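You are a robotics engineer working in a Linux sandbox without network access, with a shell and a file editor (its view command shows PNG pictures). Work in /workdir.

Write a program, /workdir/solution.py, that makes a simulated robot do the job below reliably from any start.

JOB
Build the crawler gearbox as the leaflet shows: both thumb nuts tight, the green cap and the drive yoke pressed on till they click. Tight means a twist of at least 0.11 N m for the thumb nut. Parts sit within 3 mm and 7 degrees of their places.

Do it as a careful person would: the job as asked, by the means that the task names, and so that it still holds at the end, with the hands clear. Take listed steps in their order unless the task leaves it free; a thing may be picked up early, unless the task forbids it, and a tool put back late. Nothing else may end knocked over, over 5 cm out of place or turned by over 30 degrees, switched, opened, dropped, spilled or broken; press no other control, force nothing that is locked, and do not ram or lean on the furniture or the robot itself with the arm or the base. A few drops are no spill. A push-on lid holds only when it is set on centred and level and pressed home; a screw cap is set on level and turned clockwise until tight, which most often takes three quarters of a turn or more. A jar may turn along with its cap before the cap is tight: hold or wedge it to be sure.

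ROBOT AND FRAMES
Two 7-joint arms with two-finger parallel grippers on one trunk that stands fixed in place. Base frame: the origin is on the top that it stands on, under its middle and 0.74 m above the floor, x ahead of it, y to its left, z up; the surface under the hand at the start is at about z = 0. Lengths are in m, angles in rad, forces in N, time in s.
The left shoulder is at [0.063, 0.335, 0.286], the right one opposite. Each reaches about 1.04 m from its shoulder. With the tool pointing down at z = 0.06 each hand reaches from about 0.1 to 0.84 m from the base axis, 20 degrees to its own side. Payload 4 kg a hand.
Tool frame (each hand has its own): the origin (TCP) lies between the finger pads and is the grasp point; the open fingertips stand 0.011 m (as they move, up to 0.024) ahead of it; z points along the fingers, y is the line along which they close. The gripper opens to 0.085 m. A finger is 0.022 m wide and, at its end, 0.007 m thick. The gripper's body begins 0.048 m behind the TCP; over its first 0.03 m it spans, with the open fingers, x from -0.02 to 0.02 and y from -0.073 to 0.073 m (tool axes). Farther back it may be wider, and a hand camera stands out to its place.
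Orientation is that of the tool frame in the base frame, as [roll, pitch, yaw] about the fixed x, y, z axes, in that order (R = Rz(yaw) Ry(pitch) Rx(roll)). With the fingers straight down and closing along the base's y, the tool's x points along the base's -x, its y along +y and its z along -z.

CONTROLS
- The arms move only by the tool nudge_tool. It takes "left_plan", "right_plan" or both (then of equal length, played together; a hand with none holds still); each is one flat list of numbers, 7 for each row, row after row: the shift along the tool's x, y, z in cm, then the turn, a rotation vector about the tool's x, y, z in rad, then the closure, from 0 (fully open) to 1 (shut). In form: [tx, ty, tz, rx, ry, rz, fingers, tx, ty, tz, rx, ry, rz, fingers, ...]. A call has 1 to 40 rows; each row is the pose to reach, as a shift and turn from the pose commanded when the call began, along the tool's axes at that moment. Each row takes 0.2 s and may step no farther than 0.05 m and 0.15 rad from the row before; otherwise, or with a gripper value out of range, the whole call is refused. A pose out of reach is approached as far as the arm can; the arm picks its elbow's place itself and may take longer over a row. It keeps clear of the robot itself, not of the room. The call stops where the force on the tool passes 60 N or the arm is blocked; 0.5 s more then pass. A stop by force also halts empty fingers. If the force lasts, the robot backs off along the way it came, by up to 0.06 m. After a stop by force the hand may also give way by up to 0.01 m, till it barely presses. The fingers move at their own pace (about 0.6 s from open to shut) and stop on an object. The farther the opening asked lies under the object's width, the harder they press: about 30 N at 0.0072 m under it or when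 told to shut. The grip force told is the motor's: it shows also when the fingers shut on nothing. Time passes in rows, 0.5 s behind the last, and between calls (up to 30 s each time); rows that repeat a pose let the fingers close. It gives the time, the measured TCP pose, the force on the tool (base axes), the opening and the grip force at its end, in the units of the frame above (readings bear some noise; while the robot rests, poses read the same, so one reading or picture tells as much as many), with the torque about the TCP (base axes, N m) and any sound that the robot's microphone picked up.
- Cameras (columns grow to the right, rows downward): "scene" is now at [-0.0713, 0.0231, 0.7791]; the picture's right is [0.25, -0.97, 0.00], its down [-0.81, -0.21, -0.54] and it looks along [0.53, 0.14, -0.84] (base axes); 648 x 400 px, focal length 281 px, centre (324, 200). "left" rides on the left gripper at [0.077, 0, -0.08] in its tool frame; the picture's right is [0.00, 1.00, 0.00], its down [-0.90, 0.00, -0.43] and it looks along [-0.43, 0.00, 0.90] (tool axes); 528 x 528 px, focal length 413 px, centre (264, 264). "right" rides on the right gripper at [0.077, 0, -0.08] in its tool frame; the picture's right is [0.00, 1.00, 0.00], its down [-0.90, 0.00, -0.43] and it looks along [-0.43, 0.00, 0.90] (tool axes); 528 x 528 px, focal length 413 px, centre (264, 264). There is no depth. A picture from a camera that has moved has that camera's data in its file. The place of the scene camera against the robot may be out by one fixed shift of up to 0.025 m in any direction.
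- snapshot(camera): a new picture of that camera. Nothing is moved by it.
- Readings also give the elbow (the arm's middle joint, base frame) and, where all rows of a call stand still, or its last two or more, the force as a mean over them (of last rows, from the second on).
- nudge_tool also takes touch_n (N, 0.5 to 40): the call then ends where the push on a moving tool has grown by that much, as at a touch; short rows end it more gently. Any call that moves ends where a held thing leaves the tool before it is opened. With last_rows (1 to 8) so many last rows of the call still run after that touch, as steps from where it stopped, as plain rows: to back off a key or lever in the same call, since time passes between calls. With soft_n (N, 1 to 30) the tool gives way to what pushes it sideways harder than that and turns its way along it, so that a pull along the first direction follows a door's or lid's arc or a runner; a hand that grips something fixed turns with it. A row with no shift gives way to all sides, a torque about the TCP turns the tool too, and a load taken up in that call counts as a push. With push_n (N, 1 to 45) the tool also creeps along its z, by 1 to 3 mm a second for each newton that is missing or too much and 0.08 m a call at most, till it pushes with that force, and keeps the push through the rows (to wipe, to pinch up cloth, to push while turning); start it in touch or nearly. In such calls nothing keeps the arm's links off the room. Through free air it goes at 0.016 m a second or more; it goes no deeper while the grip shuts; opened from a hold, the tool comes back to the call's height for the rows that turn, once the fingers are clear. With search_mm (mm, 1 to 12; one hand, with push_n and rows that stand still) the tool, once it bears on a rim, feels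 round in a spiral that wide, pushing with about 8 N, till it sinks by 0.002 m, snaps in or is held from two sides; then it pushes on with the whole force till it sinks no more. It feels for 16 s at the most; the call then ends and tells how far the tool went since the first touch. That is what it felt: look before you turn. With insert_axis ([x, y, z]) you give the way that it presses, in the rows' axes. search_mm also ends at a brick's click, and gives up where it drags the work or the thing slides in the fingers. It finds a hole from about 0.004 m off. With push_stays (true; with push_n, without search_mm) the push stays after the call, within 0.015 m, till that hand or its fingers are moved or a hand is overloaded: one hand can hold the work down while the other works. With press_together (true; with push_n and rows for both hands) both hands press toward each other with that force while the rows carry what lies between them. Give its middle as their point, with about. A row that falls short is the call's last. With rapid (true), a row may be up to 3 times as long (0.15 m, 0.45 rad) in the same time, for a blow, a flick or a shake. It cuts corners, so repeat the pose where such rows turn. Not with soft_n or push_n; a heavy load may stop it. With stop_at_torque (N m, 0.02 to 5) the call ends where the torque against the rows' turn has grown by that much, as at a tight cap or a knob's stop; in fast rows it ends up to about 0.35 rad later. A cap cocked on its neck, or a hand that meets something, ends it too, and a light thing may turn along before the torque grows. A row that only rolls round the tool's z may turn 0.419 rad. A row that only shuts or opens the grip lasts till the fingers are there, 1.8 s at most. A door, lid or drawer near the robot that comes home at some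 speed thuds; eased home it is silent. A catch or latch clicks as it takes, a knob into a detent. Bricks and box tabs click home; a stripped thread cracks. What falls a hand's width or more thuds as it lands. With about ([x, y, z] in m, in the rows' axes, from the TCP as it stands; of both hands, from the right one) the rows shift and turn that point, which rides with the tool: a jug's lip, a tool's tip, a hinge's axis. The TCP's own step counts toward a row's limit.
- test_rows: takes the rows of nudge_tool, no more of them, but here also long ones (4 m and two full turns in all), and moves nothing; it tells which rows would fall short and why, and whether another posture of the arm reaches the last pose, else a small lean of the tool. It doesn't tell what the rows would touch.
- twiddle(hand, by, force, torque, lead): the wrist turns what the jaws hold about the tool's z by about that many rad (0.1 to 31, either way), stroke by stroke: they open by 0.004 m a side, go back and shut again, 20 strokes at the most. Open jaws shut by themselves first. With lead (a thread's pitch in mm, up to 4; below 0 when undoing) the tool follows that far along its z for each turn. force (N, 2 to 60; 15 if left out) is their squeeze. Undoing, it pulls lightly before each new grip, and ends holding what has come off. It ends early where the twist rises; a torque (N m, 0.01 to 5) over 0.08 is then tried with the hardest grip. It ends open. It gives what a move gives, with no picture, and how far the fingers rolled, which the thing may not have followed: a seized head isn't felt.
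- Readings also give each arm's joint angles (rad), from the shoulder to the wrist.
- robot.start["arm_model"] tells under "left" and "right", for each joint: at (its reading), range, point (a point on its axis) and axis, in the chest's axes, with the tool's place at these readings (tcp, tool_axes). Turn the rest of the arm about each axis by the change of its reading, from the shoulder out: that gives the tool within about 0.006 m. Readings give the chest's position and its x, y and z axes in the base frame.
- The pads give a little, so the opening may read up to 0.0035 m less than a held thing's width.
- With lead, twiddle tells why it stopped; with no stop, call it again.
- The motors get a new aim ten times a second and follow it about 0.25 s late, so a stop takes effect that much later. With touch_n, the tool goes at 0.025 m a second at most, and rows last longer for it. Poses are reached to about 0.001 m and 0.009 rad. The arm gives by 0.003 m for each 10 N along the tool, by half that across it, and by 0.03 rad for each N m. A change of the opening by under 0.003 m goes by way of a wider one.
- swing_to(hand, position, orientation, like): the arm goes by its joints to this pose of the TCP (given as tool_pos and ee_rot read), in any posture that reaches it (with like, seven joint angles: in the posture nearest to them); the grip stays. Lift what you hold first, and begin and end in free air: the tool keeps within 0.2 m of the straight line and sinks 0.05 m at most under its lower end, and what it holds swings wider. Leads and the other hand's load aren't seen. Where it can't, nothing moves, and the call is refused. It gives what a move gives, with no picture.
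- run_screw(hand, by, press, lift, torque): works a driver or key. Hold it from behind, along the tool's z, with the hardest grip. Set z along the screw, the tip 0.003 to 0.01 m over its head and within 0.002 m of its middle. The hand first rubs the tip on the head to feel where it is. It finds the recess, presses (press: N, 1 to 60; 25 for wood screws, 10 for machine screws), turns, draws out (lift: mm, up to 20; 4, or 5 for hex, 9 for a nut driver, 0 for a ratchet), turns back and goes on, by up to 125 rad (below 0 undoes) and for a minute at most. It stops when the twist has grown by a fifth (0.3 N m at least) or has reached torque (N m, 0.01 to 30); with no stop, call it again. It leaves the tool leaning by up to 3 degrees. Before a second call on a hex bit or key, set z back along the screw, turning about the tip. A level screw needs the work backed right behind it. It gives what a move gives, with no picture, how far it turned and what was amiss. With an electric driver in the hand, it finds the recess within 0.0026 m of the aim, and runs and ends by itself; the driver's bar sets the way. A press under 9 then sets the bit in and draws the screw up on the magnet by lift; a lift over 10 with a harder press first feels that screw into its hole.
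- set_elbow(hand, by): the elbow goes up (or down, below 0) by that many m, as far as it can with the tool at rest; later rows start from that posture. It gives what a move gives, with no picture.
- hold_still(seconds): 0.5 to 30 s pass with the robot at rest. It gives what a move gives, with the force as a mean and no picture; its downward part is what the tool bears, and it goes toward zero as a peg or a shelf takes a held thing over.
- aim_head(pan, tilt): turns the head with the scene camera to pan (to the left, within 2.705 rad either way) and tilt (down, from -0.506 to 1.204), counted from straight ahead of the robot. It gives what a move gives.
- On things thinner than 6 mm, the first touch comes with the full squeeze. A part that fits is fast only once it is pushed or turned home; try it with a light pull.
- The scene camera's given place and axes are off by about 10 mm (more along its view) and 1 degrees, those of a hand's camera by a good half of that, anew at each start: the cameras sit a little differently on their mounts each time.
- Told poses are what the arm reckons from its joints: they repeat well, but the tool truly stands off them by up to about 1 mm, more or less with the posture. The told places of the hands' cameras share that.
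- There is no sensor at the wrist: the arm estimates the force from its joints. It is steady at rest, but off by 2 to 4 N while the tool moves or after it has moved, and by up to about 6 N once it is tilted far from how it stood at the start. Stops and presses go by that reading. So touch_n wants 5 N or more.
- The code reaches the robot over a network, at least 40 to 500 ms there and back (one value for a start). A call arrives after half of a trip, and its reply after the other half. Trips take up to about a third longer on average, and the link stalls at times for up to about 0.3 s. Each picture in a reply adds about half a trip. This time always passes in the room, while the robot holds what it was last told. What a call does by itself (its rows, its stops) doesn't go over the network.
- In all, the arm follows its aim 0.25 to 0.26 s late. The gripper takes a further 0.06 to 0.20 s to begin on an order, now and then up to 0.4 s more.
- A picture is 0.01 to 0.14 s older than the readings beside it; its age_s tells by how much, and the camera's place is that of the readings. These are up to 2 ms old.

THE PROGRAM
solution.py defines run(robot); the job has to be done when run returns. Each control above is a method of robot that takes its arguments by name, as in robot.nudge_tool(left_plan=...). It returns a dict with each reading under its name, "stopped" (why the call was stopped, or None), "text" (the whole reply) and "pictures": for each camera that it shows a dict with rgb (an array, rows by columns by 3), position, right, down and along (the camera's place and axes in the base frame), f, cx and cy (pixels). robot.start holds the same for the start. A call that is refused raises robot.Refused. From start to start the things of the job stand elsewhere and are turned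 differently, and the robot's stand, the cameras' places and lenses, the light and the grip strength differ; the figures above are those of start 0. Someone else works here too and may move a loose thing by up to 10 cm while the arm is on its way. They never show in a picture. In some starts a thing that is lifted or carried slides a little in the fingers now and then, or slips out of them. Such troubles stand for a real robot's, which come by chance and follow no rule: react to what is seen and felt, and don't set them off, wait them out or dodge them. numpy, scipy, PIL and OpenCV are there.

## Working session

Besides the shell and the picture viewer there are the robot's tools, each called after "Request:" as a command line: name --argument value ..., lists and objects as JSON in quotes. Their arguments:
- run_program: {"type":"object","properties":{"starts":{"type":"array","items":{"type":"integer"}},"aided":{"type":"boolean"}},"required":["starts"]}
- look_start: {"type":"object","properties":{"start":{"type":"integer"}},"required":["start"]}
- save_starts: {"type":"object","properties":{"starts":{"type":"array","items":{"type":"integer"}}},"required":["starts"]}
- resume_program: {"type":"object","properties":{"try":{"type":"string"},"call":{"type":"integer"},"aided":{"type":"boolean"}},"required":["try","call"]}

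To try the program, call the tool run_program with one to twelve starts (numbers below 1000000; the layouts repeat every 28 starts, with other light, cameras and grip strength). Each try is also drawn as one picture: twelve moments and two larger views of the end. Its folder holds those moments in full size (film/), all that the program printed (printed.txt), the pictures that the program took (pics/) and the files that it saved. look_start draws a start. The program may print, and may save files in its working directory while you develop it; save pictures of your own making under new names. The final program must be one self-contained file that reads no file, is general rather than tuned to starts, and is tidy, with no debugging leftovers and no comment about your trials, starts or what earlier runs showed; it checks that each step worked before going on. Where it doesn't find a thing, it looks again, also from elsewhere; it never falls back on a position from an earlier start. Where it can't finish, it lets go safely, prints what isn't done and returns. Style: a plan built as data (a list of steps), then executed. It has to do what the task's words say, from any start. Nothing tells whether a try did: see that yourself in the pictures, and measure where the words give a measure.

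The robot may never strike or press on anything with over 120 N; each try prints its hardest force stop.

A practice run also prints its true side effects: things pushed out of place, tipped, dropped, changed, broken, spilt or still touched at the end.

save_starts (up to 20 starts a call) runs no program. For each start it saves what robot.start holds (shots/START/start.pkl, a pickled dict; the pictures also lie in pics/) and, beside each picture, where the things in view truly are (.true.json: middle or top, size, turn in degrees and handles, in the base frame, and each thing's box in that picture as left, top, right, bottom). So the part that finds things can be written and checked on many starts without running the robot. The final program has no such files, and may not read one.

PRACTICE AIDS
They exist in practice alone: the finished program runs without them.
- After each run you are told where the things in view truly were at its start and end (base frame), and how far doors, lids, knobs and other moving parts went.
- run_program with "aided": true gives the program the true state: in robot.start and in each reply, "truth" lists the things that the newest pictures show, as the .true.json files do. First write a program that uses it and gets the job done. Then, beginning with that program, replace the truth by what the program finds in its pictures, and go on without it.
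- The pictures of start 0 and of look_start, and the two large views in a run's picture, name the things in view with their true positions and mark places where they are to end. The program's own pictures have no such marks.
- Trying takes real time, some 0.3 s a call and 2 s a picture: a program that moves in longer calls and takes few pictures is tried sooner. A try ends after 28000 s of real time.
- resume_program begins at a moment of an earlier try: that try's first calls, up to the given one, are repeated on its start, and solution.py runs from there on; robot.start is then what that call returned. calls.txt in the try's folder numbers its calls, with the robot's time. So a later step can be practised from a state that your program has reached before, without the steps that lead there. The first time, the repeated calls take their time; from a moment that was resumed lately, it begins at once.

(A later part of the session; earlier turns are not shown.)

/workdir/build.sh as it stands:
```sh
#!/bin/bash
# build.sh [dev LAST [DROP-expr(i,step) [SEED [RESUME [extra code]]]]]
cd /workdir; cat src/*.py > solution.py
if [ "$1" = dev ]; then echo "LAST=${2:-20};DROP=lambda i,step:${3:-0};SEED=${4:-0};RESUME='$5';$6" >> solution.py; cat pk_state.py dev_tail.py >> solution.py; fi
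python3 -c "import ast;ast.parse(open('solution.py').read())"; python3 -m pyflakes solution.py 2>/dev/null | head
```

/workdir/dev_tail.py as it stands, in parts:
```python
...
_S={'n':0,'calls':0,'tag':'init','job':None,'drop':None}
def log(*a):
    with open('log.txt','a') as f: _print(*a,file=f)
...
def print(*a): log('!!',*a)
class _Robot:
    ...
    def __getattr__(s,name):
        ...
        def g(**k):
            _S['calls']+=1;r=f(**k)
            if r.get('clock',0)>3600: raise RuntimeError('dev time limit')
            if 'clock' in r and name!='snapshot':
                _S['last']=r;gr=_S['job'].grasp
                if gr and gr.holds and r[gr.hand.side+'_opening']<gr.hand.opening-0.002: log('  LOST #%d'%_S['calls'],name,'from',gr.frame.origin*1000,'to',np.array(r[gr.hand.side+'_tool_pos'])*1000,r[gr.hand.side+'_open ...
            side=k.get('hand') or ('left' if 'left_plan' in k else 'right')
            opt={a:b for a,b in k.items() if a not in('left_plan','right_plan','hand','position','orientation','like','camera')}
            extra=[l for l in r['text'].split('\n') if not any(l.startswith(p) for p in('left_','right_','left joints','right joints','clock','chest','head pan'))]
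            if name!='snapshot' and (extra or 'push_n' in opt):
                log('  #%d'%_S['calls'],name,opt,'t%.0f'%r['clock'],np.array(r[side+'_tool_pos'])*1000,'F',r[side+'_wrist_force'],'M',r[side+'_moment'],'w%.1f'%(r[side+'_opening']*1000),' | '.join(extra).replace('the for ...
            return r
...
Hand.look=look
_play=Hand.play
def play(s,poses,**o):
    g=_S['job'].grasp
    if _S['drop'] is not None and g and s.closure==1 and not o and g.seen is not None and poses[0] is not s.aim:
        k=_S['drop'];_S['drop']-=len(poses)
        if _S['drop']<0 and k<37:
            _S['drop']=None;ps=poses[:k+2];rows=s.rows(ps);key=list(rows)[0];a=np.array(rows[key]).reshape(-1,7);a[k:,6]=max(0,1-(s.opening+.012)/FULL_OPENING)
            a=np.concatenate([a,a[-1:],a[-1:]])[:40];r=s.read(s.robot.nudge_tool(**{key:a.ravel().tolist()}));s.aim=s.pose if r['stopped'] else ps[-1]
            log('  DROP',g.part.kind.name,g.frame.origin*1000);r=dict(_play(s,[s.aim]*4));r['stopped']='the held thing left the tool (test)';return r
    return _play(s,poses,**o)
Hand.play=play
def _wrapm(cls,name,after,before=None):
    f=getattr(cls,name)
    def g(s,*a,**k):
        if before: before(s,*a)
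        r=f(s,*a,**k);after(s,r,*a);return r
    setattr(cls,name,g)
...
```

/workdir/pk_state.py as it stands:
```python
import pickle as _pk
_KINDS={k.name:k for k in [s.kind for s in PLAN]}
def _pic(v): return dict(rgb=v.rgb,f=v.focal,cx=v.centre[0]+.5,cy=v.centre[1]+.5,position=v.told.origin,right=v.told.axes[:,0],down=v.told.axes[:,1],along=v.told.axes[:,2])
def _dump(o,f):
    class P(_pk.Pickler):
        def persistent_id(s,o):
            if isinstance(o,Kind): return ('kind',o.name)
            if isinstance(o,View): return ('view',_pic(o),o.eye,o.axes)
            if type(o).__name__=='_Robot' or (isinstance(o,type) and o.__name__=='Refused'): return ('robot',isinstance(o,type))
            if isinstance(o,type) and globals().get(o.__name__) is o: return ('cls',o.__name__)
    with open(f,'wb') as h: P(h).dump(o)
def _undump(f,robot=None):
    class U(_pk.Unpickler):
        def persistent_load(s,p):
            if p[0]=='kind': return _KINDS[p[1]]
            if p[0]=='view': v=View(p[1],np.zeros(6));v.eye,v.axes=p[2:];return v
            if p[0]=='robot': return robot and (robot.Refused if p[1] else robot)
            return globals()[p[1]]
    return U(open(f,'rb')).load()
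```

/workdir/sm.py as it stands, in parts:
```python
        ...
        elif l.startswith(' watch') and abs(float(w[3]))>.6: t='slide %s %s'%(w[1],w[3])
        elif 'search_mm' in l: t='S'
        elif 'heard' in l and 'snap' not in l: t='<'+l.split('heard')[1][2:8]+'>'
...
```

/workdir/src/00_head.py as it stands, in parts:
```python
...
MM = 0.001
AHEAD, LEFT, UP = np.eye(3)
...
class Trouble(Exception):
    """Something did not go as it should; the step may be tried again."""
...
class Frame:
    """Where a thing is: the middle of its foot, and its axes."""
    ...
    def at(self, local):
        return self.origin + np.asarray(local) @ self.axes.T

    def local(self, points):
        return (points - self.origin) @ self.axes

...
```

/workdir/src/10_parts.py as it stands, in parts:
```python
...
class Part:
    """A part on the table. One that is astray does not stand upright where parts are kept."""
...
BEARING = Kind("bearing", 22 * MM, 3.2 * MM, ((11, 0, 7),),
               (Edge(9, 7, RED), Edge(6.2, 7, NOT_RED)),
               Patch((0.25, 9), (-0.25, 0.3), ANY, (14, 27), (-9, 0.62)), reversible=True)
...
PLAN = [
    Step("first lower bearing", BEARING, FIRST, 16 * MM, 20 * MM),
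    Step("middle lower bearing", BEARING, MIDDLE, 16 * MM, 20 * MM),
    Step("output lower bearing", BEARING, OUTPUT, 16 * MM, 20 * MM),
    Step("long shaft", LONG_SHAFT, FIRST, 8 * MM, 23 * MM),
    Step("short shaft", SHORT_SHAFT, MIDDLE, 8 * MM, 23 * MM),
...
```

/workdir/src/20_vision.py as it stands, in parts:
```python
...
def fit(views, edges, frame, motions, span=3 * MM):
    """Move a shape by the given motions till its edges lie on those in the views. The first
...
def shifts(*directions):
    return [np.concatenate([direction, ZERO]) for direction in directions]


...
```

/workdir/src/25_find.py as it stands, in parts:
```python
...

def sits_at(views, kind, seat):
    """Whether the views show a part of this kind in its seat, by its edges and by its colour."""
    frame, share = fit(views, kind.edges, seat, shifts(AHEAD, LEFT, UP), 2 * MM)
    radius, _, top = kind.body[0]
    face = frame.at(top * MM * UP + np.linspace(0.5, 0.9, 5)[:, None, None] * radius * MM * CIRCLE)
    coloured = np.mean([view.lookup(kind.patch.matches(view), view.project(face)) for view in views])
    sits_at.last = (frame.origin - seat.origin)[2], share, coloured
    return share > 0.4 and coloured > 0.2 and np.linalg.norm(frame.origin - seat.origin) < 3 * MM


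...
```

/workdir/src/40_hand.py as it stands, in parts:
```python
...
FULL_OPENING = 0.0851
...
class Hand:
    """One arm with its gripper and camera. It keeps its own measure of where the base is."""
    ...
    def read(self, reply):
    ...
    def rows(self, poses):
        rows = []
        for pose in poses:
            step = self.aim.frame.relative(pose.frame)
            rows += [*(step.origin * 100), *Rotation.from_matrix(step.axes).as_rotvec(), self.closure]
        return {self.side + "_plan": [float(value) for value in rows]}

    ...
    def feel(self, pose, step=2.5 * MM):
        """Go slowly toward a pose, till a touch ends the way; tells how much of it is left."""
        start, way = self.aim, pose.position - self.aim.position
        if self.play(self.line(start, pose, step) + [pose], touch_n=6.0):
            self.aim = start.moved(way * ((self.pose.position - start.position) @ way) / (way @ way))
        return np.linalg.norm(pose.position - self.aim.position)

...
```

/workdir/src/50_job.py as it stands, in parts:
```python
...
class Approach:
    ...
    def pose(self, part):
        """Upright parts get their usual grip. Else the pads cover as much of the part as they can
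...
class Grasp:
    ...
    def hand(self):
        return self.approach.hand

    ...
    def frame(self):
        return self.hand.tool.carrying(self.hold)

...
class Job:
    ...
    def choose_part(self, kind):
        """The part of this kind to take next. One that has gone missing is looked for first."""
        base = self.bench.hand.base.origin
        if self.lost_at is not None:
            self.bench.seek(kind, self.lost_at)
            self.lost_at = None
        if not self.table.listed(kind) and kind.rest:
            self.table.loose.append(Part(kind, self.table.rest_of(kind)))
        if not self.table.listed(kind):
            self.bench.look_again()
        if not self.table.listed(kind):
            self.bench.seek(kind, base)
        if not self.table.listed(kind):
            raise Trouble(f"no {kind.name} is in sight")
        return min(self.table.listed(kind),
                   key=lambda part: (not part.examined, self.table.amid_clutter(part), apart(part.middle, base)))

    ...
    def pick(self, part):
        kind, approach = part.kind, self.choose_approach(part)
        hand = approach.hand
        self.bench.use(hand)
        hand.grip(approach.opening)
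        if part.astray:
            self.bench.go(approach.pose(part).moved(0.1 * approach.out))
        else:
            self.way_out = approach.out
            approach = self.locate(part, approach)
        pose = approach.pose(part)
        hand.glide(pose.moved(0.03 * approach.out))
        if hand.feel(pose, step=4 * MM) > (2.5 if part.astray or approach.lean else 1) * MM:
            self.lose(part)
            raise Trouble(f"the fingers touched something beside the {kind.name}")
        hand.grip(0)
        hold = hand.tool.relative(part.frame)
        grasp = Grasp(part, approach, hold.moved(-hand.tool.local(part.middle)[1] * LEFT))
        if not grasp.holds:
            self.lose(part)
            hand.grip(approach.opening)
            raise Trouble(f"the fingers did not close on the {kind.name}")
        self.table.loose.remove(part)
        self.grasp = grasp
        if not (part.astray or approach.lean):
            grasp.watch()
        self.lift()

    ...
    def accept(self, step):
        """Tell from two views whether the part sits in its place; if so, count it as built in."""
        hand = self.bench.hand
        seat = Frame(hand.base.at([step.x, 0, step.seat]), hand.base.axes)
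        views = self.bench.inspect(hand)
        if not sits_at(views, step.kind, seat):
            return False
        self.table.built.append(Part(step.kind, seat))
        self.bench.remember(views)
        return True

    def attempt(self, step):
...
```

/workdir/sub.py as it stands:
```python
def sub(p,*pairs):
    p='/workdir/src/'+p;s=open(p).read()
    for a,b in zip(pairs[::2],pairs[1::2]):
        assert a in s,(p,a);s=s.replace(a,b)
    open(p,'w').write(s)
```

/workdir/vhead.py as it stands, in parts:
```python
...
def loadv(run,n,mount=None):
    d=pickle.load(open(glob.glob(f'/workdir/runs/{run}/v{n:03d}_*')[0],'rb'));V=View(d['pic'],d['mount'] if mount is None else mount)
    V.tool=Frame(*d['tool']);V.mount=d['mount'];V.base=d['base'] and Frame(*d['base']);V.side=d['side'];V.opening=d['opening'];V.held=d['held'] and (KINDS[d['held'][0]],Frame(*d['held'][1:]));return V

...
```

View /tmp/m.png

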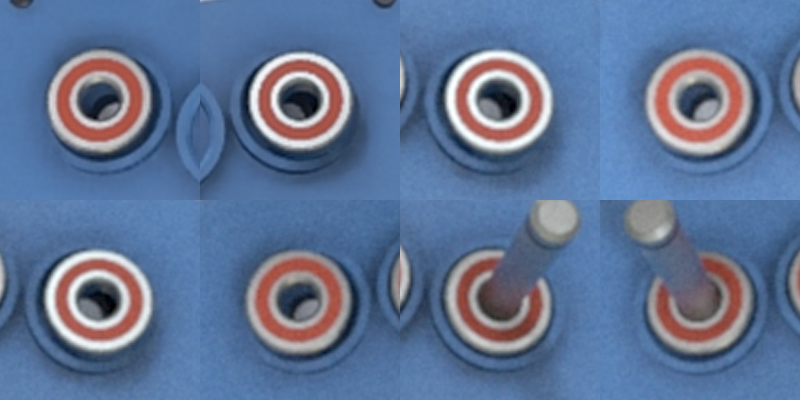

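```bash
cd /workdir && cat > t16.py <<'E'
from vhead import *
import collections,re
P=collections.defaultdict(list)
for r in sys.argv[1:]:
    for l in open(f'runs/{r}/log.txt'):
        if l.startswith('STEP'): st=int(l.split()[1]);step=PLAN[st];done=0
        if l.startswith(' check') and not done:
            n=int(l.split()[1][1:]);vs=[loadv(r,n-1),loadv(r,n)];done=1;b=vs[0].base;seat=Frame(b.at([step.x,0,step.seat]),b.axes)
            f,s=fit(vs,step.kind.edges,seat,shifts(AHEAD,LEFT,UP),2*MM)
            if s>.4: P[step.kind.name+(' up' if st>11 and step.kind is BEARING else '')].append(seat.local(f.origin)*1000)
for k in P:
    p=np.array(P[k]);print('%-12s n%d'%(k,len(p)),'z',np.sort(p[:,2])[[0,len(p)//2,-2,-1]],'xy max %.1f'%np.hypot(*p.T[:2]).max())
E
python3 t16.py 022_start4 022_start8 022_start10 022_start5 023_start{0,1,3,7,9,13}
```

```text
bearing      n29 z [-0.65  0.07  0.67  2.52] xy max 0.5
long shaft   n7 z [-0.52 -0.04  0.2   0.4 ] xy max 0.4
short shaft  n6 z [-0.54  0.35  0.57  0.65] xy max 3.1
output shaft n5 z [-0.45 -0.18 -0.14  0.03] xy max 0.5
small gear   n5 z [-0.22  0.06  0.38  0.64] xy max 0.8
idler gear   n5 z [-0.75 -0.31 -0.09  0.13] xy max 1.0
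large gear   n5 z [-0.37 -0.17  0.01  0.24] xy max 1.0
spacer       n10 z [-0.73 -0.33  0.17  0.45] xy max 0.9
bridge       n4 z [-0.56 -0.1  -0.1  -0.02] xy max 0.5
bearing up   n12 z [-0.56  0.03  0.25  0.48] xy max 1.2
thumb nut    n8 z [-0.74 -0.39 -0.21 -0.1 ] xy max 0.3
spur gear    n4 z [-0.4  -0.21 -0.21  0.12] xy max 0.8
drive yoke   n4 z [-0.32 -0.02 -0.02  0.61] xy max 0.7
green cap    n3 z [0.65 0.78 0.78 1.18] xy max 2.1
```

```bash
cd /workdir && python3 - <<'E'
from sub import sub
sub('25_find.py','''def sits_at(views, kind, seat):
    """Whether the views show a part of this kind in its seat, by its edges and by its colour."""
''','''def find_seated(views, kind, seat):
    """The frame of a part that the views show in this seat, by its edges and its colour, or None."""
''','''    sits_at.last = (frame.origin - seat.origin)[2], share, coloured
    return share > 0.4 and coloured > 0.2 and np.linalg.norm(frame.origin - seat.origin) < 3 * MM
''','''    find_seated.last = (frame.origin - seat.origin)[2], share, coloured
    return frame if share > 0.4 and coloured > 0.3 and np.linalg.norm(frame.origin - seat.origin) < 3.5 * MM else None
''')
sub('50_job.py','''        if not sits_at(views, step.kind, seat):
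            return False
''','''        frame = find_seated(views, step.kind, seat)
        if frame is None:
            return False
        self.lost_at = None
        if seat.local(frame.origin)[2] > 1.7 * MM and not step.fastening:
            self.table.loose.append(Part(step.kind, frame, examined=True))
            raise Trouble(f"the {step.name} sits too high")
''','''            self.lost_at = None
            return True
''','''            return True
''','''        if hand.feel(pose, step=4 * MM) > (2.5 if part.astray or approach.lean else 1) * MM:
''','''        allowed = (2.5 if part.astray or approach.lean else 1) * MM
        if all(hand.feel(pose, step) > allowed for step in (4 * MM, 1.5 * MM)):
''')
s=open('dev_tail.py').read()
s=s.replace('sits_at.last','find_seated.last').replace(">3600",">3800")
s=s.replace("            side=k.get('hand')","            if name=='set_elbow': h=[h for h in _S['job'].bench.hands if h.side==k['hand']][0];log(' ELBOW',h.side,'%.0f'%(h.elbow_drift*1000),h.pose.position*1000,'h%.2f l%.2f'%(h.pose.head,h.pose.lean),h.elbow*1000,np.array(r[h.side+'_elbow'])*1000)\n            side=k.get('hand')")
a=s.index('_play=Hand.play');b=s.index('def _wrapm')
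s=s[:a]+'''_play=Hand.play
def play(s,poses,**o):
    g=_S['job'].grasp
    if _S['drop'] is not None and g and s.closure==1 and not o and g.seen is not None and poses[0] is not s.aim:
        k=_S['drop'];_S['drop']-=len(poses)
        if _S['drop']<0 and k<37:
            _S['drop']=None;ps=poses[:k+2];rows=s.rows(ps);key=list(rows)[0];a=np.array(rows[key]).reshape(-1,7);a[k:,6]=max(0,1-(s.opening+.012)/FULL_OPENING)
            a=np.concatenate([a,a[-1:],a[-1:]])[:40];r=s.read(s.robot.nudge_tool(**{key:a.ravel().tolist()}));s.aim=s.pose if r['stopped'] else ps[-1]
            log('  DROP',g.part.kind.name,g.frame.origin*1000);_play(s,[s.aim]*4);return 'test'
    return _play(s,poses,**o)
Hand.play=play
'''+s[b:]
open('dev_tail.py','w').write(s)
s=open('sm.py').read()
s=s.replace("        elif 'search_mm' in l","        elif l.startswith(' ELBOW'): t='E'+w[1][0]+w[2]\n        elif 'search_mm' in l")
open('sm.py','w').write(s)
E
./build.sh dev 20 '0.3*(i>=9)' 1
```

```text
(no output)
```

Request:
run_program --starts '[29,30,31,32,33,34,35,37,39,41]'

```text
start 29: the program ran to its end; ended at 2207 s after 1129 calls; force stops 0; side effects: none; picture: runs/024_start29/film.png
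truly, at the start (base frame, m): ball bearing middle [0.102, 0.069, 0.004], turned -18.0 degrees; ball bearing middle [0.444, 0.304, 0.004], turned 80.0 degrees; ball bearing middle [0.305, 0.321, 0.004], turned -2.0 degrees; ball bearing middle [0.177, 0.24, 0.004], turned 127.0 degrees; ball bearing middle [0.112, 0.135, 0.004], turned 148.0 degrees; ball bearing middle [0.186, 0.145, 0.004], turned -47.0 degrees; long shaft middle [0.432, 0.185, 0.039], turned -90.0 degrees; short shaft middle [0.432, 0.14, 0.029], turned -90.0 degrees; output shaft middle [0.432, 0.23, 0.034], turned -90.0 degrees; small gear middle [0.36, 0.268, 0.008], turned 147.0 degrees; idler gear middle [0.136, -0.209, 0.008], turned -70.0 degrees; large gear middle [0.097, -0.001, 0.008], turned 119.0 degrees; spur gear middle [0.379, -0.065, 0.006], turned 45.0 degrees; bearing bridge middle [0.371, 0.093, 0.016], turned -90.0 degrees; spacer middle [0.458, 0.061, 0.012], turned -129.0 degrees; spacer middle [0.374, 0.345, 0.012], turned -121.0 degrees
truly, at the end (base frame, m): ball bearing middle [0.277, 0.07, 0.049], turned 48.0 degrees; ball bearing middle [0.277, 0.115, 0.049], turned -3.0 degrees; short shaft middle [0.277, 0.115, 0.031], turned -90.0 degrees; idler gear middle [0.277, 0.115, 0.031], turned -70.0 degrees; large gear middle [0.277, 0.07, 0.031], turned 105.0 degrees; spur gear middle [0.277, 0.145, 0.059], turned 36.0 degrees; bearing bridge middle [0.277, 0.108, 0.045], turned -90.0 degrees; thumb nut middle [0.277, 0.19, 0.054], turned 20.0 degrees; thumb nut middle [0.277, 0.025, 0.054], turned -112.0 degrees; retaining cap middle [0.277, 0.145, 0.073], turned -72.0 degrees; drive yoke middle [0.277, 0.07, 0.066], turned -90.0 degrees

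start 30: the program ran to its end; ended at 1591 s after 885 calls; force stops 0; side effects: none; picture: runs/024_start30/film.png
truly, at the start (base frame, m): ball bearing middle [0.377, -0.102, 0.004], turned -147.0 degrees; ball bearing middle [0.134, 0.025, 0.004], turned 87.0 degrees; ball bearing middle [0.062, 0.145, 0.004], turned 92.0 degrees; ball bearing middle [0.255, 0.139, 0.004], turned 77.0 degrees; ball bearing middle [0.348, 0.258, 0.004], turned 98.0 degrees; ball bearing middle [0.149, 0.074, 0.004], turned 5.0 degrees; long shaft middle [0.382, 0.035, 0.039], turned -90.0 degrees; short shaft middle [0.382, -0.01, 0.029], turned -90.0 degrees; output shaft middle [0.382, 0.08, 0.034], turned -90.0 degrees; small gear middle [0.153, -0.092, 0.008], turned -172.0 degrees; idler gear middle [0.217, -0.285, 0.008], turned -136.0 degrees; large gear middle [0.048, -0.224, 0.008], turned 10.0 degrees; spur gear middle [0.314, -0.272, 0.006], turned -33.0 degrees; bearing bridge middle [0.311, -0.081, 0.016], turned -89.0 degrees; spacer middle [0.047, -0.071, 0.012], turned 117.0 degrees; spacer middle [0.106, -0.092, 0.012], turned 77.0 degrees
truly, at the end (base frame, m): ball bearing middle [0.377, -0.102, 0.004], turned -147.0 degrees; ball bearing middle [0.134, 0.025, 0.004], turned 87.0 degrees; ball bearing middle [0.062, 0.145, 0.004], turned 92.0 degrees; ball bearing middle [0.255, 0.139, 0.004], turned 77.0 degrees; ball bearing middle [0.348, 0.258, 0.004], turned 98.0 degrees; ball bearing middle [0.149, 0.074, 0.004], turned 5.0 degrees; long shaft middle [0.382, 0.035, 0.039], turned -90.0 degrees; short shaft middle [0.382, -0.01, 0.029], turned -90.0 degrees; output shaft middle [0.382, 0.08, 0.034], turned -90.0 degrees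; small gear middle [0.153, -0.092, 0.008], turned -172.0 degrees; idler gear middle [0.217, -0.285, 0.008], turned -136.0 degrees; large gear middle [0.048, -0.224, 0.008], turned 10.0 degrees; spur gear middle [0.314, -0.272, 0.006], turned -33.0 degrees; bearing bridge middle [0.311, -0.081, 0.016], turned -89.0 degrees; spacer middle [0.047, -0.071, 0.012], turned 117.0 degrees; spacer middle [0.106, -0.092, 0.012], turned 77.0 degrees

start 31: the program ran to its end; ended at 2117 s after 1287 calls; force stops 0; side effects: none; picture: runs/024_start31/film.png
truly, at the start (base frame, m): ball bearing middle [0.053, 0.178, 0.004], turned -64.0 degrees; ball bearing middle [0.175, 0.28, 0.004], turned 0.0 degrees; ball bearing middle [-0.004, 0.085, 0.004], turned 22.0 degrees; ball bearing middle [0.382, -0.019, 0.004], turned 75.0 degrees; ball bearing middle [0.201, 0.196, 0.004], turned -139.0 degrees; ball bearing middle [0.131, 0.019, 0.004], turned 5.0 degrees; long shaft middle [0.38, 0.135, 0.039], turned -99.0 degrees; short shaft middle [0.373, 0.091, 0.029], turned -99.0 degrees; output shaft middle [0.386, 0.18, 0.034], turned -99.0 degrees; small gear middle [0.151, -0.053, 0.008], turned 93.0 degrees; idler gear middle [0.383, -0.249, 0.008], turned 26.0 degrees; large gear middle [0.246, -0.184, 0.008], turned 20.0 degrees; spur gear middle [0.058, -0.083, 0.006], turned -8.0 degrees; bearing bridge middle [0.316, -0.05, 0.016], turned -91.0 degrees; spacer middle [0.41, -0.095, 0.012], turned 91.0 degrees; spacer middle [0.412, -0.188, 0.012], turned 165.0 degrees
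truly, at the end (base frame, m): ball bearing middle [0.053, 0.178, 0.004], turned -64.0 degrees; ball bearing middle [0.175, 0.28, 0.004], turned 0.0 degrees; ball bearing middle [-0.004, 0.085, 0.004], turned 22.0 degrees; long shaft middle [0.227, 0.045, 0.041], turned -100.0 degrees; short shaft middle [0.227, 0.015, 0.031], turned -98.0 degrees; output shaft middle [0.227, -0.03, 0.036], turned -102.0 degrees; small gear middle [0.227, 0.045, 0.031], turned 91.0 degrees; idler gear middle [0.226, 0.015, 0.031], turned 26.0 degrees; large gear middle [0.227, -0.031, 0.031], turned 20.0 degrees; spur gear middle [0.058, -0.083, 0.006], turned -8.0 degrees; bearing bridge middle [0.316, -0.05, 0.016], turned 89.0 degrees; spacer middle [0.227, 0.09, 0.028], turned 91.0 degrees; spacer middle [0.227, -0.075, 0.028], turned 164.0 degrees; thumb nut middle [0.28, 0.266, 0.009], turned 18.0 degrees; thumb nut middle [0.1, 0.111, 0.009], turned 145.0 degrees; retaining cap middle [0.178, -0.298, 0.008], turned 103.0 degrees

start 32: the program ran to its end; ended at 3802 s after 2206 calls; force stops 0; side effects: none; picture: runs/024_start32/film.png
truly, at the start (base frame, m): ball bearing middle [0.073, -0.056, 0.004], turned -107.0 degrees; ball bearing middle [0.226, 0.278, 0.004], turned 74.0 degrees; ball bearing middle [0.142, 0.011, 0.004], turned 167.0 degrees; ball bearing middle [0.31, 0.171, 0.004], turned 180.0 degrees; ball bearing middle [0.337, 0.316, 0.004], turned -136.0 degrees; ball bearing middle [0.197, 0.23, 0.004], turned 106.0 degrees; long shaft middle [0.375, 0.069, 0.039], turned -86.0 degrees; short shaft middle [0.378, 0.024, 0.029], turned -86.0 degrees; output shaft middle [0.372, 0.114, 0.034], turned -86.0 degrees;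 small gear middle [0.115, -0.038, 0.008], turned -179.0 degrees; idler gear middle [0.341, -0.111, 0.008], turned -40.0 degrees; large gear middle [0.113, 0.116, 0.008], turned 163.0 degrees; spur gear middle [0.084, -0.223, 0.006], turned -156.0 degrees; bearing bridge middle [0.31, 0.053, 0.016], turned -90.0 degrees; spacer middle [0.382, 0.192, 0.012], turned -35.0 degrees; spacer middle [0.28, -0.103, 0.012], turned -79.0 degrees
truly, at the end (base frame, m): ball bearing middle [0.227, 0.095, 0.049], turned -92.0 degrees; ball bearing middle [0.228, 0.065, 0.049], turned 75.0 degrees; ball bearing middle [0.227, 0.095, 0.02], turned -149.0 degrees; ball bearing middle [0.234, 0.039, 0.052], turned -136.0 degrees; long shaft middle [0.227, 0.095, 0.041], turned -86.0 degrees; short shaft middle [0.227, 0.065, 0.031], turned -86.0 degrees; output shaft middle [0.226, 0.02, 0.036], turned -85.0 degrees; small gear middle [0.227, 0.095, 0.031], turned -149.0 degrees; idler gear middle [0.228, 0.065, 0.031], turned -40.0 degrees; large gear middle [0.226, 0.02, 0.031], turned 163.0 degrees; spur gear middle [0.084, -0.223, 0.006], turned -156.0 degrees; bearing bridge middle [0.228, 0.057, 0.045], turned -90.0 degrees; spacer middle [0.227, -0.025, 0.028], turned -35.0 degrees; spacer middle [0.227, 0.14, 0.028], turned -23.0 degrees; thumb nut middle [0.351, 0.376, 0.009], turned -27.0 degrees; thumb nut middle [0.252, 0.219, 0.009], turned 95.0 degrees
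t')
                              ^^^^^^^^^^^^^^^^^^^^^^^^^^^^^^^^^^^^
RuntimeError: dev time limit

start 33: the program ran to its end; ended at 2523 s after 1380 calls; force stops 0; side effects: none; picture: runs/024_start33/film.png
truly, at the start (base frame, m): ball bearing middle [0.265, 0.057, 0.004], turned 49.0 degrees; ball bearing middle [0.389, 0.059, 0.004], turned 73.0 degrees; ball bearing middle [0.294, 0.19, 0.004], turned 63.0 degrees; ball bearing middle [0.159, -0.066, 0.004], turned 148.0 degrees; ball bearing middle [0.125, 0.132, 0.004], turned 70.0 degrees; ball bearing middle [0.18, 0.296, 0.004], turned -99.0 degrees; long shaft middle [0.468, 0.005, 0.039], turned -88.0 degrees; short shaft middle [0.469, -0.04, 0.029], turned -88.0 degrees; output shaft middle [0.467, 0.05, 0.034], turned -88.0 degrees; small gear middle [0.348, -0.222, 0.008], turned -136.0 degrees; idler gear middle [0.438, -0.369, 0.008], turned 107.0 degrees; large gear middle [0.176, -0.262, 0.008], turned 164.0 degrees; spur gear middle [0.431, -0.246, 0.006], turned 161.0 degrees; bearing bridge middle [0.398, -0.071, 0.016], turned -96.0 degrees; spacer middle [0.268, -0.366, 0.012], turned -40.0 degrees; thumb nut middle [0.423, 0.159, 0.009], turned -140.0 degrees
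truly, at the end (base frame, m): ball bearing middle [0.277, -0.13, 0.049], turned 73.0 degrees; ball bearing middle [0.277, -0.085, 0.049], turned -101.0 degrees; short shaft middle [0.277, -0.085, 0.031], turned -88.0 degrees; idler gear middle [0.277, -0.085, 0.031], turned 107.0 degrees; large gear middle [0.277, -0.13, 0.031], turned 164.0 degrees; spur gear middle [0.278, -0.056, 0.059], turned 160.0 degrees; bearing bridge middle [0.278, -0.092, 0.045], turned -90.0 degrees; thumb nut middle [0.277, -0.175, 0.054], turned -169.0 degrees; thumb nut middle [0.277, -0.01, 0.054], turned 55.0 degrees; retaining cap middle [0.278, -0.056, 0.073], turned -148.0 degrees; drive yoke middle [0.277, -0.13, 0.066], turned -89.0 degrees

start 34: the program ran to its end; ended at 3802 s after 2239 calls; force stops 0; side effects: none; picture: runs/024_start34/film.png
truly, at the start (base frame, m): ball bearing middle [0.272, 0.139, 0.004], turned -84.0 degrees; ball bearing middle [0.244, 0.361, 0.004], turned 149.0 degrees; ball bearing middle [0.349, 0.221, 0.004], turned -27.0 degrees; ball bearing middle [0.366, 0.14, 0.004], turned -69.0 degrees; ball bearing middle [0.155, 0.006, 0.004], turned -88.0 degrees; ball bearing middle [0.146, 0.105, 0.004], turned -175.0 degrees; long shaft middle [0.4, -0.015, 0.039], turned -96.0 degrees; short shaft middle [0.395, -0.06, 0.029], turned -96.0 degrees; output shaft middle [0.405, 0.029, 0.034], turned -96.0 degrees; small gear middle [0.44, -0.297, 0.008], turned -63.0 degrees; idler gear middle [0.364, -0.264, 0.008], turned 32.0 degrees; large gear middle [0.406, -0.18, 0.008], turned -157.0 degrees; spur gear middle [0.271, -0.243, 0.006], turned -156.0 degrees; bearing bridge middle [0.329, -0.071, 0.016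], turned -86.0 degrees; spacer middle [0.302, 0.207, 0.012], turned -138.0 degrees; spacer middle [0.158, -0.239, 0.012], turned -131.0 degrees
truly, at the end (base frame, m): ball bearing middle [0.227, -0.035, 0.049], turned 149.0 degrees; ball bearing middle [0.227, -0.005, 0.049], turned -56.0 degrees; ball bearing middle [0.051, 0.009, 0.011], turned 147.0 degrees; ball bearing middle [0.227, -0.005, 0.02], turned -14.0 degrees; long shaft middle [0.227, -0.005, 0.041], turned -97.0 degrees; short shaft middle [0.227, -0.035, 0.031], turned -96.0 degrees; output shaft middle [0.227, -0.079, 0.036], turned -100.0 degrees; idler gear middle [0.227, -0.035, 0.031], turned 32.0 degrees; large gear middle [0.227, -0.079, 0.031], turned -112.0 degrees; spur gear middle [0.271, -0.243, 0.006], turned -156.0 degrees; bearing bridge middle [0.227, -0.042, 0.045], turned -90.0 degrees; thumb nut middle [0.208, 0.191, 0.009], turned -32.0 degrees; thumb nut middle [0.089, 0.034, 0.012], turned -104.0 degrees; retaining cap middle [0.138, -0.062, 0.008], turned -112.0 degrees; drive yoke middle [0.286, -0.306, 0.012], turned 77.0 degrees; plate rest middle [0.329, -0.072, 0.006], turned -86.0 degrees
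t')
                              ^^^^^^^^^^^^^^^^^^^^^^^^^^^^^^^^^^^^
RuntimeError: dev time limit

start 35: the program ran to its end; ended at 2987 s after 1521 calls; force stops 0; side effects: none; picture: runs/024_start35/film.png
truly, at the start (base frame, m): ball bearing middle [0.205, 0.17, 0.004], turned 87.0 degrees; ball bearing middle [0.115, 0.07, 0.004], turned 52.0 degrees; ball bearing middle [0.121, -0.014, 0.004], turned -168.0 degrees; ball bearing middle [0.32, 0.117, 0.004], turned -56.0 degrees; ball bearing middle [0.186, 0.279, 0.004], turned 21.0 degrees; ball bearing middle [0.439, -0.056, 0.004], turned -159.0 degrees; long shaft middle [0.384, 0.033, 0.039], turned -93.0 degrees; short shaft middle [0.382, -0.012, 0.029], turned -93.0 degrees; output shaft middle [0.387, 0.078, 0.034], turned -93.0 degrees; small gear middle [0.166, -0.226, 0.008], turned 40.0 degrees; idler gear middle [0.379, -0.081, 0.008], turned -89.0 degrees; large gear middle [0.123, -0.1, 0.008], turned 159.0 degrees; spur gear middle [0.271, -0.243, 0.006], turned 171.0 degrees; bearing bridge middle [0.316, -0.082, 0.016], turned -93.0 degrees; spacer middle [0.426, 0.157, 0.012], turned -26.0 degrees; spacer middle [0.036, -0.123, 0.012], turned -63.0 degrees
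truly, at the end (base frame, m): ball bearing middle [0.227, -0.035, 0.049], turned 46.0 degrees; ball bearing middle [0.227, -0.08, 0.049], turned 10.0 degrees; long shaft middle [0.227, -0.005, 0.041], turned -93.0 degrees; short shaft middle [0.227, -0.035, 0.031], turned -93.0 degrees; idler gear middle [0.227, -0.035, 0.031], turned -44.0 degrees; large gear middle [0.227, -0.08, 0.031], turned 159.0 degrees; spur gear middle [0.227, -0.005, 0.059], turned 171.0 degrees; bearing bridge middle [0.227, -0.042, 0.045], turned -90.0 degrees; thumb nut middle [0.227, 0.04, 0.054], turned 77.0 degrees; thumb nut middle [0.227, -0.125, 0.054], turned 161.0 degrees; retaining cap middle [0.227, -0.005, 0.073], turned 33.0 degrees; drive yoke middle [0.227, -0.08, 0.066], turned 90.0 degrees

start 37: the program ran to its end; ended at 2921 s after 1731 calls; force stops 0; side effects: gb nut1 is still touched; picture: runs/024_start37/film.png
truly, at the start (base frame, m): ball bearing middle [0.209, -0.19, 0.004], turned 34.0 degrees; ball bearing middle [0.134, 0.029, 0.004], turned 50.0 degrees; ball bearing middle [0.414, -0.173, 0.004], turned -92.0 degrees; ball bearing middle [0.361, 0.182, 0.004], turned 29.0 degrees; ball bearing middle [0.436, 0.104, 0.004], turned 6.0 degrees; ball bearing middle [0.129, 0.142, 0.004], turned 63.0 degrees; long shaft middle [0.375, 0.035, 0.039], turned -92.0 degrees; short shaft middle [0.373, -0.01, 0.029], turned -92.0 degrees; output shaft middle [0.377, 0.08, 0.034], turned -92.0 degrees; small gear middle [0.147, -0.189, 0.008], turned 158.0 degrees; idler gear middle [0.422, -0.086, 0.008], turned -54.0 degrees; large gear middle [0.282, -0.233, 0.008], turned -143.0 degrees; spur gear middle [0.193, -0.33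, 0.006], turned -74.0 degrees; bearing bridge middle [0.307, -0.042, 0.016], turned -92.0 degrees; spacer middle [0.494, -0.242, 0.012], turned 75.0 degrees; spacer middle [0.34, -0.165, 0.012], turned -86.0 degrees
truly, at the end (base frame, m): ball bearing middle [0.227, -0.005, 0.049], turned -92.0 degrees; ball bearing middle [0.227, -0.08, 0.049], turned 28.0 degrees; ball bearing middle [0.227, -0.035, 0.049], turned -70.0 degrees; idler gear middle [0.227, -0.035, 0.031], turned -9.0 degrees; large gear middle [0.227, -0.08, 0.031], turned -143.0 degrees; spur gear middle [0.193, -0.33, 0.006], turned -74.0 degrees; bearing bridge middle [0.227, -0.042, 0.045], turned -90.0 degrees; thumb nut middle [0.227, 0.04, 0.054], turned 64.0 degrees; thumb nut middle [0.166, 0.187, 0.131], turned 143.0 degrees; retaining cap middle [0.087, -0.085, 0.008], turned -30.0 degrees; drive yoke middle [0.15, -0.105, 0.012], turned 38.0 degrees; shaft holder middle [0.375, 0.035, 0.009], turned -92.0 degrees; plate rest middle [0.307, -0.043, 0.006], turned -92.0 degrees; leaflet middle [0.572, 0.014, 0.133], turned -89.0 degrees

start 39: the program ran to its end; ended at 2499 s after 1464 calls; force stops 0; side effects: none; picture: runs/024_start39/film.png
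truly, at the start (base frame, m): ball bearing middle [0.3, 0.139, 0.004], turned -164.0 degrees; ball bearing middle [0.247, 0.221, 0.004], turned 18.0 degrees; ball bearing middle [0.469, -0.05, 0.004], turned -108.0 degrees; ball bearing middle [0.428, 0.178, 0.004], turned 140.0 degrees; ball bearing middle [0.41, -0.095, 0.004], turned 167.0 degrees; ball bearing middle [0.154, 0.052, 0.004], turned -12.0 degrees; long shaft middle [0.422, 0.065, 0.039], turned -87.0 degrees; short shaft middle [0.424, 0.02, 0.029], turned -87.0 degrees; output shaft middle [0.419, 0.11, 0.034], turned -87.0 degrees; small gear middle [0.133, -0.135, 0.008], turned 49.0 degrees; idler gear middle [0.185, -0.204, 0.008], turned -150.0 degrees; large gear middle [0.354, -0.156, 0.008], turned -122.0 degrees; spur gear middle [0.048, -0.141, 0.006], turned 137.0 degrees; bearing bridge middle [0.36, 0.003, 0.016], turned -90.0 degrees; spacer middle [0.454, 0.3, 0.012], turned -74.0 degrees; spacer middle [0.48, 0.128, 0.012], turned 118.0 degrees
truly, at the end (base frame, m): ball bearing middle [0.247, 0.221, 0.004], turned 18.0 degrees; ball bearing middle [0.469, -0.05, 0.004], turned -108.0 degrees; ball bearing middle [0.428, 0.178, 0.004], turned 140.0 degrees; ball bearing middle [0.277, 0.045, 0.02], turned -13.0 degrees; long shaft middle [0.277, 0.045, 0.041], turned -87.0 degrees; short shaft middle [0.277, 0.015, 0.031], turned -87.0 degrees; small gear middle [0.277, 0.045, 0.031], turned 49.0 degrees; idler gear middle [0.277, 0.015, 0.031], turned -150.0 degrees; large gear middle [0.277, -0.03, 0.031], turned -122.0 degrees; spur gear middle [0.048, -0.141, 0.006], turned 137.0 degrees; bearing bridge middle [0.36, 0.003, 0.016], turned -90.0 degrees; spacer middle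 [0.275, 0.165, 0.012], turned -132.0 degrees; spacer middle [0.277, 0.09, 0.028], turned 131.0 degrees; thumb nut middle [0.119, 0.124, 0.009], turned 2.0 degrees; thumb nut middle [0.179, 0.227, 0.009], turned 110.0 degrees; retaining cap middle [0.311, -0.239, 0.008], turned -47.0 degrees

start 41: the program ran to its end; ended at 1353 s after 791 calls; force stops 0; side effects: gb bearing5 is still touched; picture: runs/024_start41/film.png
truly, at the start (base frame, m): ball bearing middle [0.268, 0.184, 0.004], turned -161.0 degrees; ball bearing middle [0.334, 0.155, 0.004], turned -26.0 degrees; ball bearing middle [0.147, 0.084, 0.004], turned 14.0 degrees; ball bearing middle [0.192, 0.208, 0.004], turned -155.0 degrees; ball bearing middle [0.27, 0.266, 0.004], turned 152.0 degrees; ball bearing middle [0.043, 0.25, 0.004], turned 37.0 degrees; long shaft middle [0.391, 0.018, 0.039], turned -103.0 degrees; short shaft middle [0.381, -0.026, 0.029], turned -103.0 degrees; output shaft middle [0.401, 0.062, 0.034], turned -103.0 degrees; small gear middle [0.299, -0.248, 0.008], turned 32.0 degrees; idler gear middle [0.275, -0.189, 0.008], turned -174.0 degrees; large gear middle [0.175, -0.237, 0.008], turned 20.0 degrees; spur gear middle [0.428, -0.299, 0.006], turned 81.0 degrees; bearing bridge middle [0.31, -0.047, 0.016], turned -90.0 degrees; spacer middle [0.28, 0.142, 0.012], turned 177.0 degrees; spacer middle [0.334, -0.173, 0.012], turned 161.0 degrees
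truly, at the end (base frame, m): ball bearing middle [0.227, -0.005, 0.049], turned -155.0 degrees; ball bearing middle [0.227, -0.035, 0.049], turned 152.0 degrees; ball bearing middle [0.061, 0.185, 0.092], turned 37.0 degrees; output shaft middle [0.227, -0.08, 0.036], turned -103.0 degrees; idler gear middle [0.227, -0.035, 0.031], turned -174.0 degrees; large gear middle [0.227, -0.08, 0.031], turned 19.0 degrees; spur gear middle [0.428, -0.299, 0.006], turned 81.0 degrees; bearing bridge middle [0.227, -0.043, 0.045], turned -90.0 degrees; thumb nut middle [0.138, 0.017, 0.009], turned -62.0 degrees; thumb nut middle [0.147, -0.138, 0.009], turned -68.0 degrees; retaining cap middle [0.375, -0.333, 0.008], turned -4.0 degrees; drive yoke middle [0.23, -0.295, 0.012], turned -118.0 degrees; plate rest middle [0.31, -0.049, 0.006], turned -90.0 degrees; shaft holder middle [0.391, 0.017, 0.009], turned -103.0 degrees
```

```bash
cd /workdir
W=900 python3 sm.py 024_start{29,30,31,32,33,34,35,37,39,41}
```

```text
== 024_start29 
  -: El92; El103; Er97; Er104; 
  0: Er105; 
  1: Er104; 
  2: A R h0.26 l0.25 t0.00 s12 #227; put [183 225 27] h-0.26 l0.25; Er104; 
  4: slide v56 1.00; 
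  7: A L h-0.52 l0.25 t0.00 s12 #453; put [168 -208 26] h-0.52 l0.25; 
  8: A L h-0.52 l0.45 t0.00 s12 #515; put [155 -30 25] h-0.52 l0.45; 
  9: slide v90 -1.00; 
  10: El81; slide v96 -1.00; 
  12: Er105; 
  13: Er104; 
  14: DROP bearing [444 303 65]; !left hand did not get there: test; seek v119; Er105; ex v124 [447 303 3] t0.00 y-0.10 a0; El95; 
  15: El107; 
  16: A L h0.52 l0.45 t0.00 s12 #938; put [366 226 27] h0.52 l0.45; El95; 
  19: END call 1123;
== 024_start30 
  -: El83; El92; !base's screws are not seen well enough; !base's screws are not seen well enough; !base's screws are not seen well enough; !base's screws are not seen well enough; !base's screws are not seen well enough; !base's screws are not seen well enough; !base's screws are not seen well enough; !base's screws are not seen well enough; !base's screws are not seen well enough; !base's screws are not seen well enough; !base's screws are not seen well enough; !base's screws are not seen well enough;
== 024_start31 
  -: El97; El87; El85; Er102; Er91; 
  0: Er90; 
  1: Er87; 
  2: Er90; 
  3: Er85; 
  4: Er90; 
  5: Er89; 
  6: Er89; 
  7: Er87; 
  8: El89; 
  9: El87; 
  10: El88; 
  11: DROP bridge [290 -35 96]; !left hand did not get there: test; seek v95; El88; ex v100 [306 -17 8] t0.00 y1.88 a1; A L h-1.26 l-0.30 t0.00 s12 #650; put [315 -51 38] h-1.60 l-0.30; Er111; S; S; S; slide v110 1.00; !bridge does not go on; Er108; put [315 -50 35] h1.55 l0.00; Er111; Er92; Er110; slide v114 -0.75; S; S; S; !bridge does not go on; put [315 -50 33] h1.54 l0.00; El102; S; slide v126 0.75; S; slide v128 1.25; S; !bridge does not go on; El85; El100; put [315 -49 36] h-1.60 l0.00; El86; El104; El96; S; S; S; !bridge does not go on; put [315 -49 34] h-1.60 l0.00; Er93; Er103; S; S; S; !bridge does not go on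; Er80; Er87; put [315 -49 34] h1.55 l0.00; Er81; Er89; Er93; Er98; slide v154 -0.75; S; slide v156 1.7
== 024_start32 
  -: El86; El98; Er86; Er87; Er100; survey 21 {'drive yoke': [[242, -134], [73, 300]]}; 
  0: Er96; 
  1: Er99; 
  2: Er100; 
  3: Er100; 
  4: Er96; 
  5: Er99; 
  6: A R h0.26 l0.25 t0.00 s12 #387; put [137 -30 27] h0.26 l0.25; Er98; 
  7: Er99; 
  8: Er97; 
  9: !spacer is not where it was; DROP spacer [227 140 69]; !right hand did not get there: test; Er99; 
  10: Er98; 
  11: Er100; 
  12: A L h-1.31 l0.25 t0.00 s12 #655; put [154 -88 27] h-1.31 l0.25; 
  13: S; Er99; 
  14: DROP bearing [228 20 88]; !left hand did not get there: test; chk v120 -0.2/0.16/0.00; seek v120; Er99; Er87; Er105; ex v125[220 32 12]-; Er111; ex v128[249 30 12]-; Er108; ex v131[228 20 12]-; seek v147; Er101; Er86; Er105; ex v152[221 32 12]-; Er109; ex v155[250 32 12]-; Er110; ex v158[228 57 12]-; !no bearing is in sight; seek v174; Er101; Er85; Er106; ex v179[221 31 12]-; Er110; ex v182[247 33 12]-; Er113; 
== 024_start33 
  -: El89; El100; El96; Er93; 
  0: El92; 
  1: El94; 
  2: El92; 
  3: El95; 
  4: El95; 
  5: El94; 
  6: El91; 
  8: A L h0.00 l0.25 t0.00 s12 #483; put [167 -210 25] h0.00 l0.25; El91; 
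  9: A L h0.00 l0.65 t0.00 s12 #553; put [160 18 28] h0.52 l0.65; El95; 
  10: A R h0.26 l0.25 t0.00 s12 #614; put [362 -210 27] h0.26 l0.25; 
  12: !bearing is not seen clearly; seek v106; ex v110[125 132 12]-; El87; El104; ex v115[104 206 12]-; Er92; DROP bearing [294 189 65]; !right hand did not get there: test; seek v122; ex v127 [296 189 5] t0.50 y2.89 a1; A L h-0.25 l0.00 t0.50 s12 #882; put [337 179 24] h-0.25 l0.50; LOST [335 179 88]; !left hand did not get there: stopped in row 11 (left hand): ; El95; chk v132 0.1/0.19/0.00; seek v132; Er81; Er95; Er84; ex v137 [299 42 5] t0.42 y1.55 a1; A R h1.55 l0.00 t-0.42 s12 #973; Er86; Er82; put [305 73 23] h1.55 l-0.42; 
  13: A R h-0.52 l0.25 t0.00 
== 024_start34 
  -: El91; El88; El93; Er92; Er87; survey 21 {'drive yoke': [[286, -307], [80, -295]]}; 
  0: Er85; 
  1: Er89; 
  2: Er88; 
  3: Er88; 
  4: Er87; 
  5: Er87; 
  6: slide v66 -0.75; Er83; 
  7: Er86; 
  8: El81; 
  9: A L h-0.26 l0.25 t0.00 s12 #518; put [182 -224 27] h-0.26 l0.25; El81; 
  10: Er88; 
  11: Er89; 
  12: DROP bearing [227 -5 87]; !right hand did not get there: test; Er89; chk v105 0.6/0.23/0.00; seek v105; Er88; ex v109[56 10 12]-; ex v112[227 -5 12]-; El81; !left hand did not get there: stopped in row 9 (left hand): a; El96; El80; 
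  13: A L h-0.26 l0.25 t0.00 s12 #856; put [348 210 27] h-0.26 l0.25; El80; 
  14: seek v142; El81; El86; ex v147[226 -41 12]-; El80; El95; ex v157[55 13 12]-; !no bearing is in sight; seek v165; El96; El86; ex v170[226 -41 12]-; El96; ex v180[54 13 12]-; !no bearing is in sight; seek v188; El82; El86; ex v193[226 -41 12]-; ex v199[55 9 12]-
== 024_start35 
  -: Er87; El91; El90; El89; El94; Er90; Er86; 
  0: Er89; 
  1: Er84; 
  2: LOST [319 116 19]; !right hand did not get there: stopped in row 3 (right hand):; seek v41; Er86; ex v46[319 115 12]-; El82; El89; El115; ex v53 [354 99 6] t0.50 y1.44 a1; A L h-0.39 l0.25 t0.14 s12 #335; put [322 120 27] h0.14 l0.39; seek v53; Er86; ex v58 [318 120 3] t0.00 y0.10 a0; El97; 
  3: El82; 
  4: El81; 
  5: El81; 
  6: A L h-0.52 l0.25 t0.00 s12 #556; put [183 -224 27] h-0.52 l0.25; El81; 
  7: El91; El81; 
  8: El80; 
  9: DROP spacer [226 40 87]; !left hand did not get there: test; El98; 
  10: DROP spacer [226 -124 70]; !left hand did not get there: test; El96; 
  11: El95; 
  12: A L h-2.62 l0.25 t0.00 s12 #814; put [396 -89 27] h-2.62 l0.25; El81; 
  13: !fingers did not close on bearing; seek v128; El82; ex v133 [212 175 6] t0.38 y1.83 a1; A L h-1.31 l0.25 t0.38 s12 #937; put [291 114 23] h-1
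== 024_start37 
  -: Er105; El84; El82; El95; Er91; Er87; 
  0: !bearing is not seen clearly; seek v28; Er86; El91; ex v33[133 28 12]-; El142; El152; ex v40 [138 110 6] t0.40 y-3.09 a1; A L h-1.26 l0.25 t0.11 s12 #245; put [140 30 27] h-0.74 l0.36; El83; 
  1: El98; 
  2: Er88; 
  3: Er86; 
  4: Er83; 
  5: Er85; 
  6: El97; 
  7: El88; El82; 
  8: El96; 
  9: El82; 
  10: A R h-1.31 l0.25 t0.00 s12 #677; put [364 -208 27] h-1.31 l0.25; S; Er88; 
  11: Er86; 
  12: Er85; 
  13: Er89; 
  14: Er87; 
  15: A R h-0.26 l0.25 t0.00 s12 #915; Er80; put [154 180 27] h-0.26 l0.25; LOST [154 180 88]; <thud |>; !right hand did not get there: stopped in row 8 (right hand):; seek v138; Er88; Er116; ex v143[219 55 12]-; El91; El92; ex v148[146 207 12]-; Er95; Er87; 
  16: A R h0.52 l0.25 t0.00 s12 #1098; !thumb nut is not seen clearly; seek v160; Er86; ex v163[149 203 12]-; A R h0.00 l0.25 t0.00 s12 #1232; Er88; !th
== 024_start39 
  -: El83; El87; El91; El104; Er81; Er88; Er96; 
  0: Er95; 
  1: Er96; 
  2: Er92; 
  3: Er95; 
  4: Er95; 
  5: S; Er95; 
  6: El90; 
  7: El89; 
  8: El89; 
  9: El97; DROP spacer [276 88 88]; !left hand did not get there: test; El86; chk v86 1.6/0.13/0.41; seek v86; El92; El90; El91; ex v91[290 119 12]-; El93; ex v94 [290 64 108] t0.80 y-0.79 a1; A L h-0.79 l0.00 t-0.80 s12 #607; !fingers did not close on spacer; seek v94; El87; El89; ex v99[290 117 12]-; El95; ex v102 [290 65 107] t0.80 y-0.77 a1; A R h-0.77 l0.00 t-0.80 s12 #666; !fingers did not close on spacer; seek v102; Er102; El89; ex v107[287 119 12]-; El94; ex v110 [291 63 110] t0.80 y-0.81 a1; A R h2.33 l-0.30 t0.80 s12 #744; !fingers did not close on spacer; seek v110; El90; ex v115[290 119 12]-; El96; ex v118 [291 63 110] t0.80 y-0.81 a1; A L h-0.81 l0.00 t-0.80 s12 #818; !fingers did not close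 on spacer; seek v118; El82
== 024_start41 
  -: El86; El83; El95; Er91; Er86; 
  0: Er88; 
  1: Er89; 
  2: Er88; 
  3: Er87; 
  4: Er84; 
  5: Er86; 
  6: El96; 
  7: El97; 
  8: A L h-0.26 l0.25 t0.00 s12 #476; put [197 -224 24] h-0.26 l0.25; loc v78 0.41/0.70; El95; 
  9: El96; 
  10: Er86; 
  11: Er85; 
  12: Er88; 
  13: Er88; 
  14: A L h-1.31 l0.65 t0.00 s6 #746; !there is no free spot for bearing; !there is no free spot for bearing; !there is no free spot for bearing; !there is no free spot for bearing; !there is no free spot for bearing; !there is no free spot for bearing; !there is no free spot for bearing; !there is no free spot for bearing; !there is no free spot for bearing; !there is no free spot for bearing; !there is no free spot for bearing; !there is no free spot for bearing; FAILED output upper bearing; !there is no free spot for bearing; !there is no free spot for bearing; !there is no free spot for bearing; 
```

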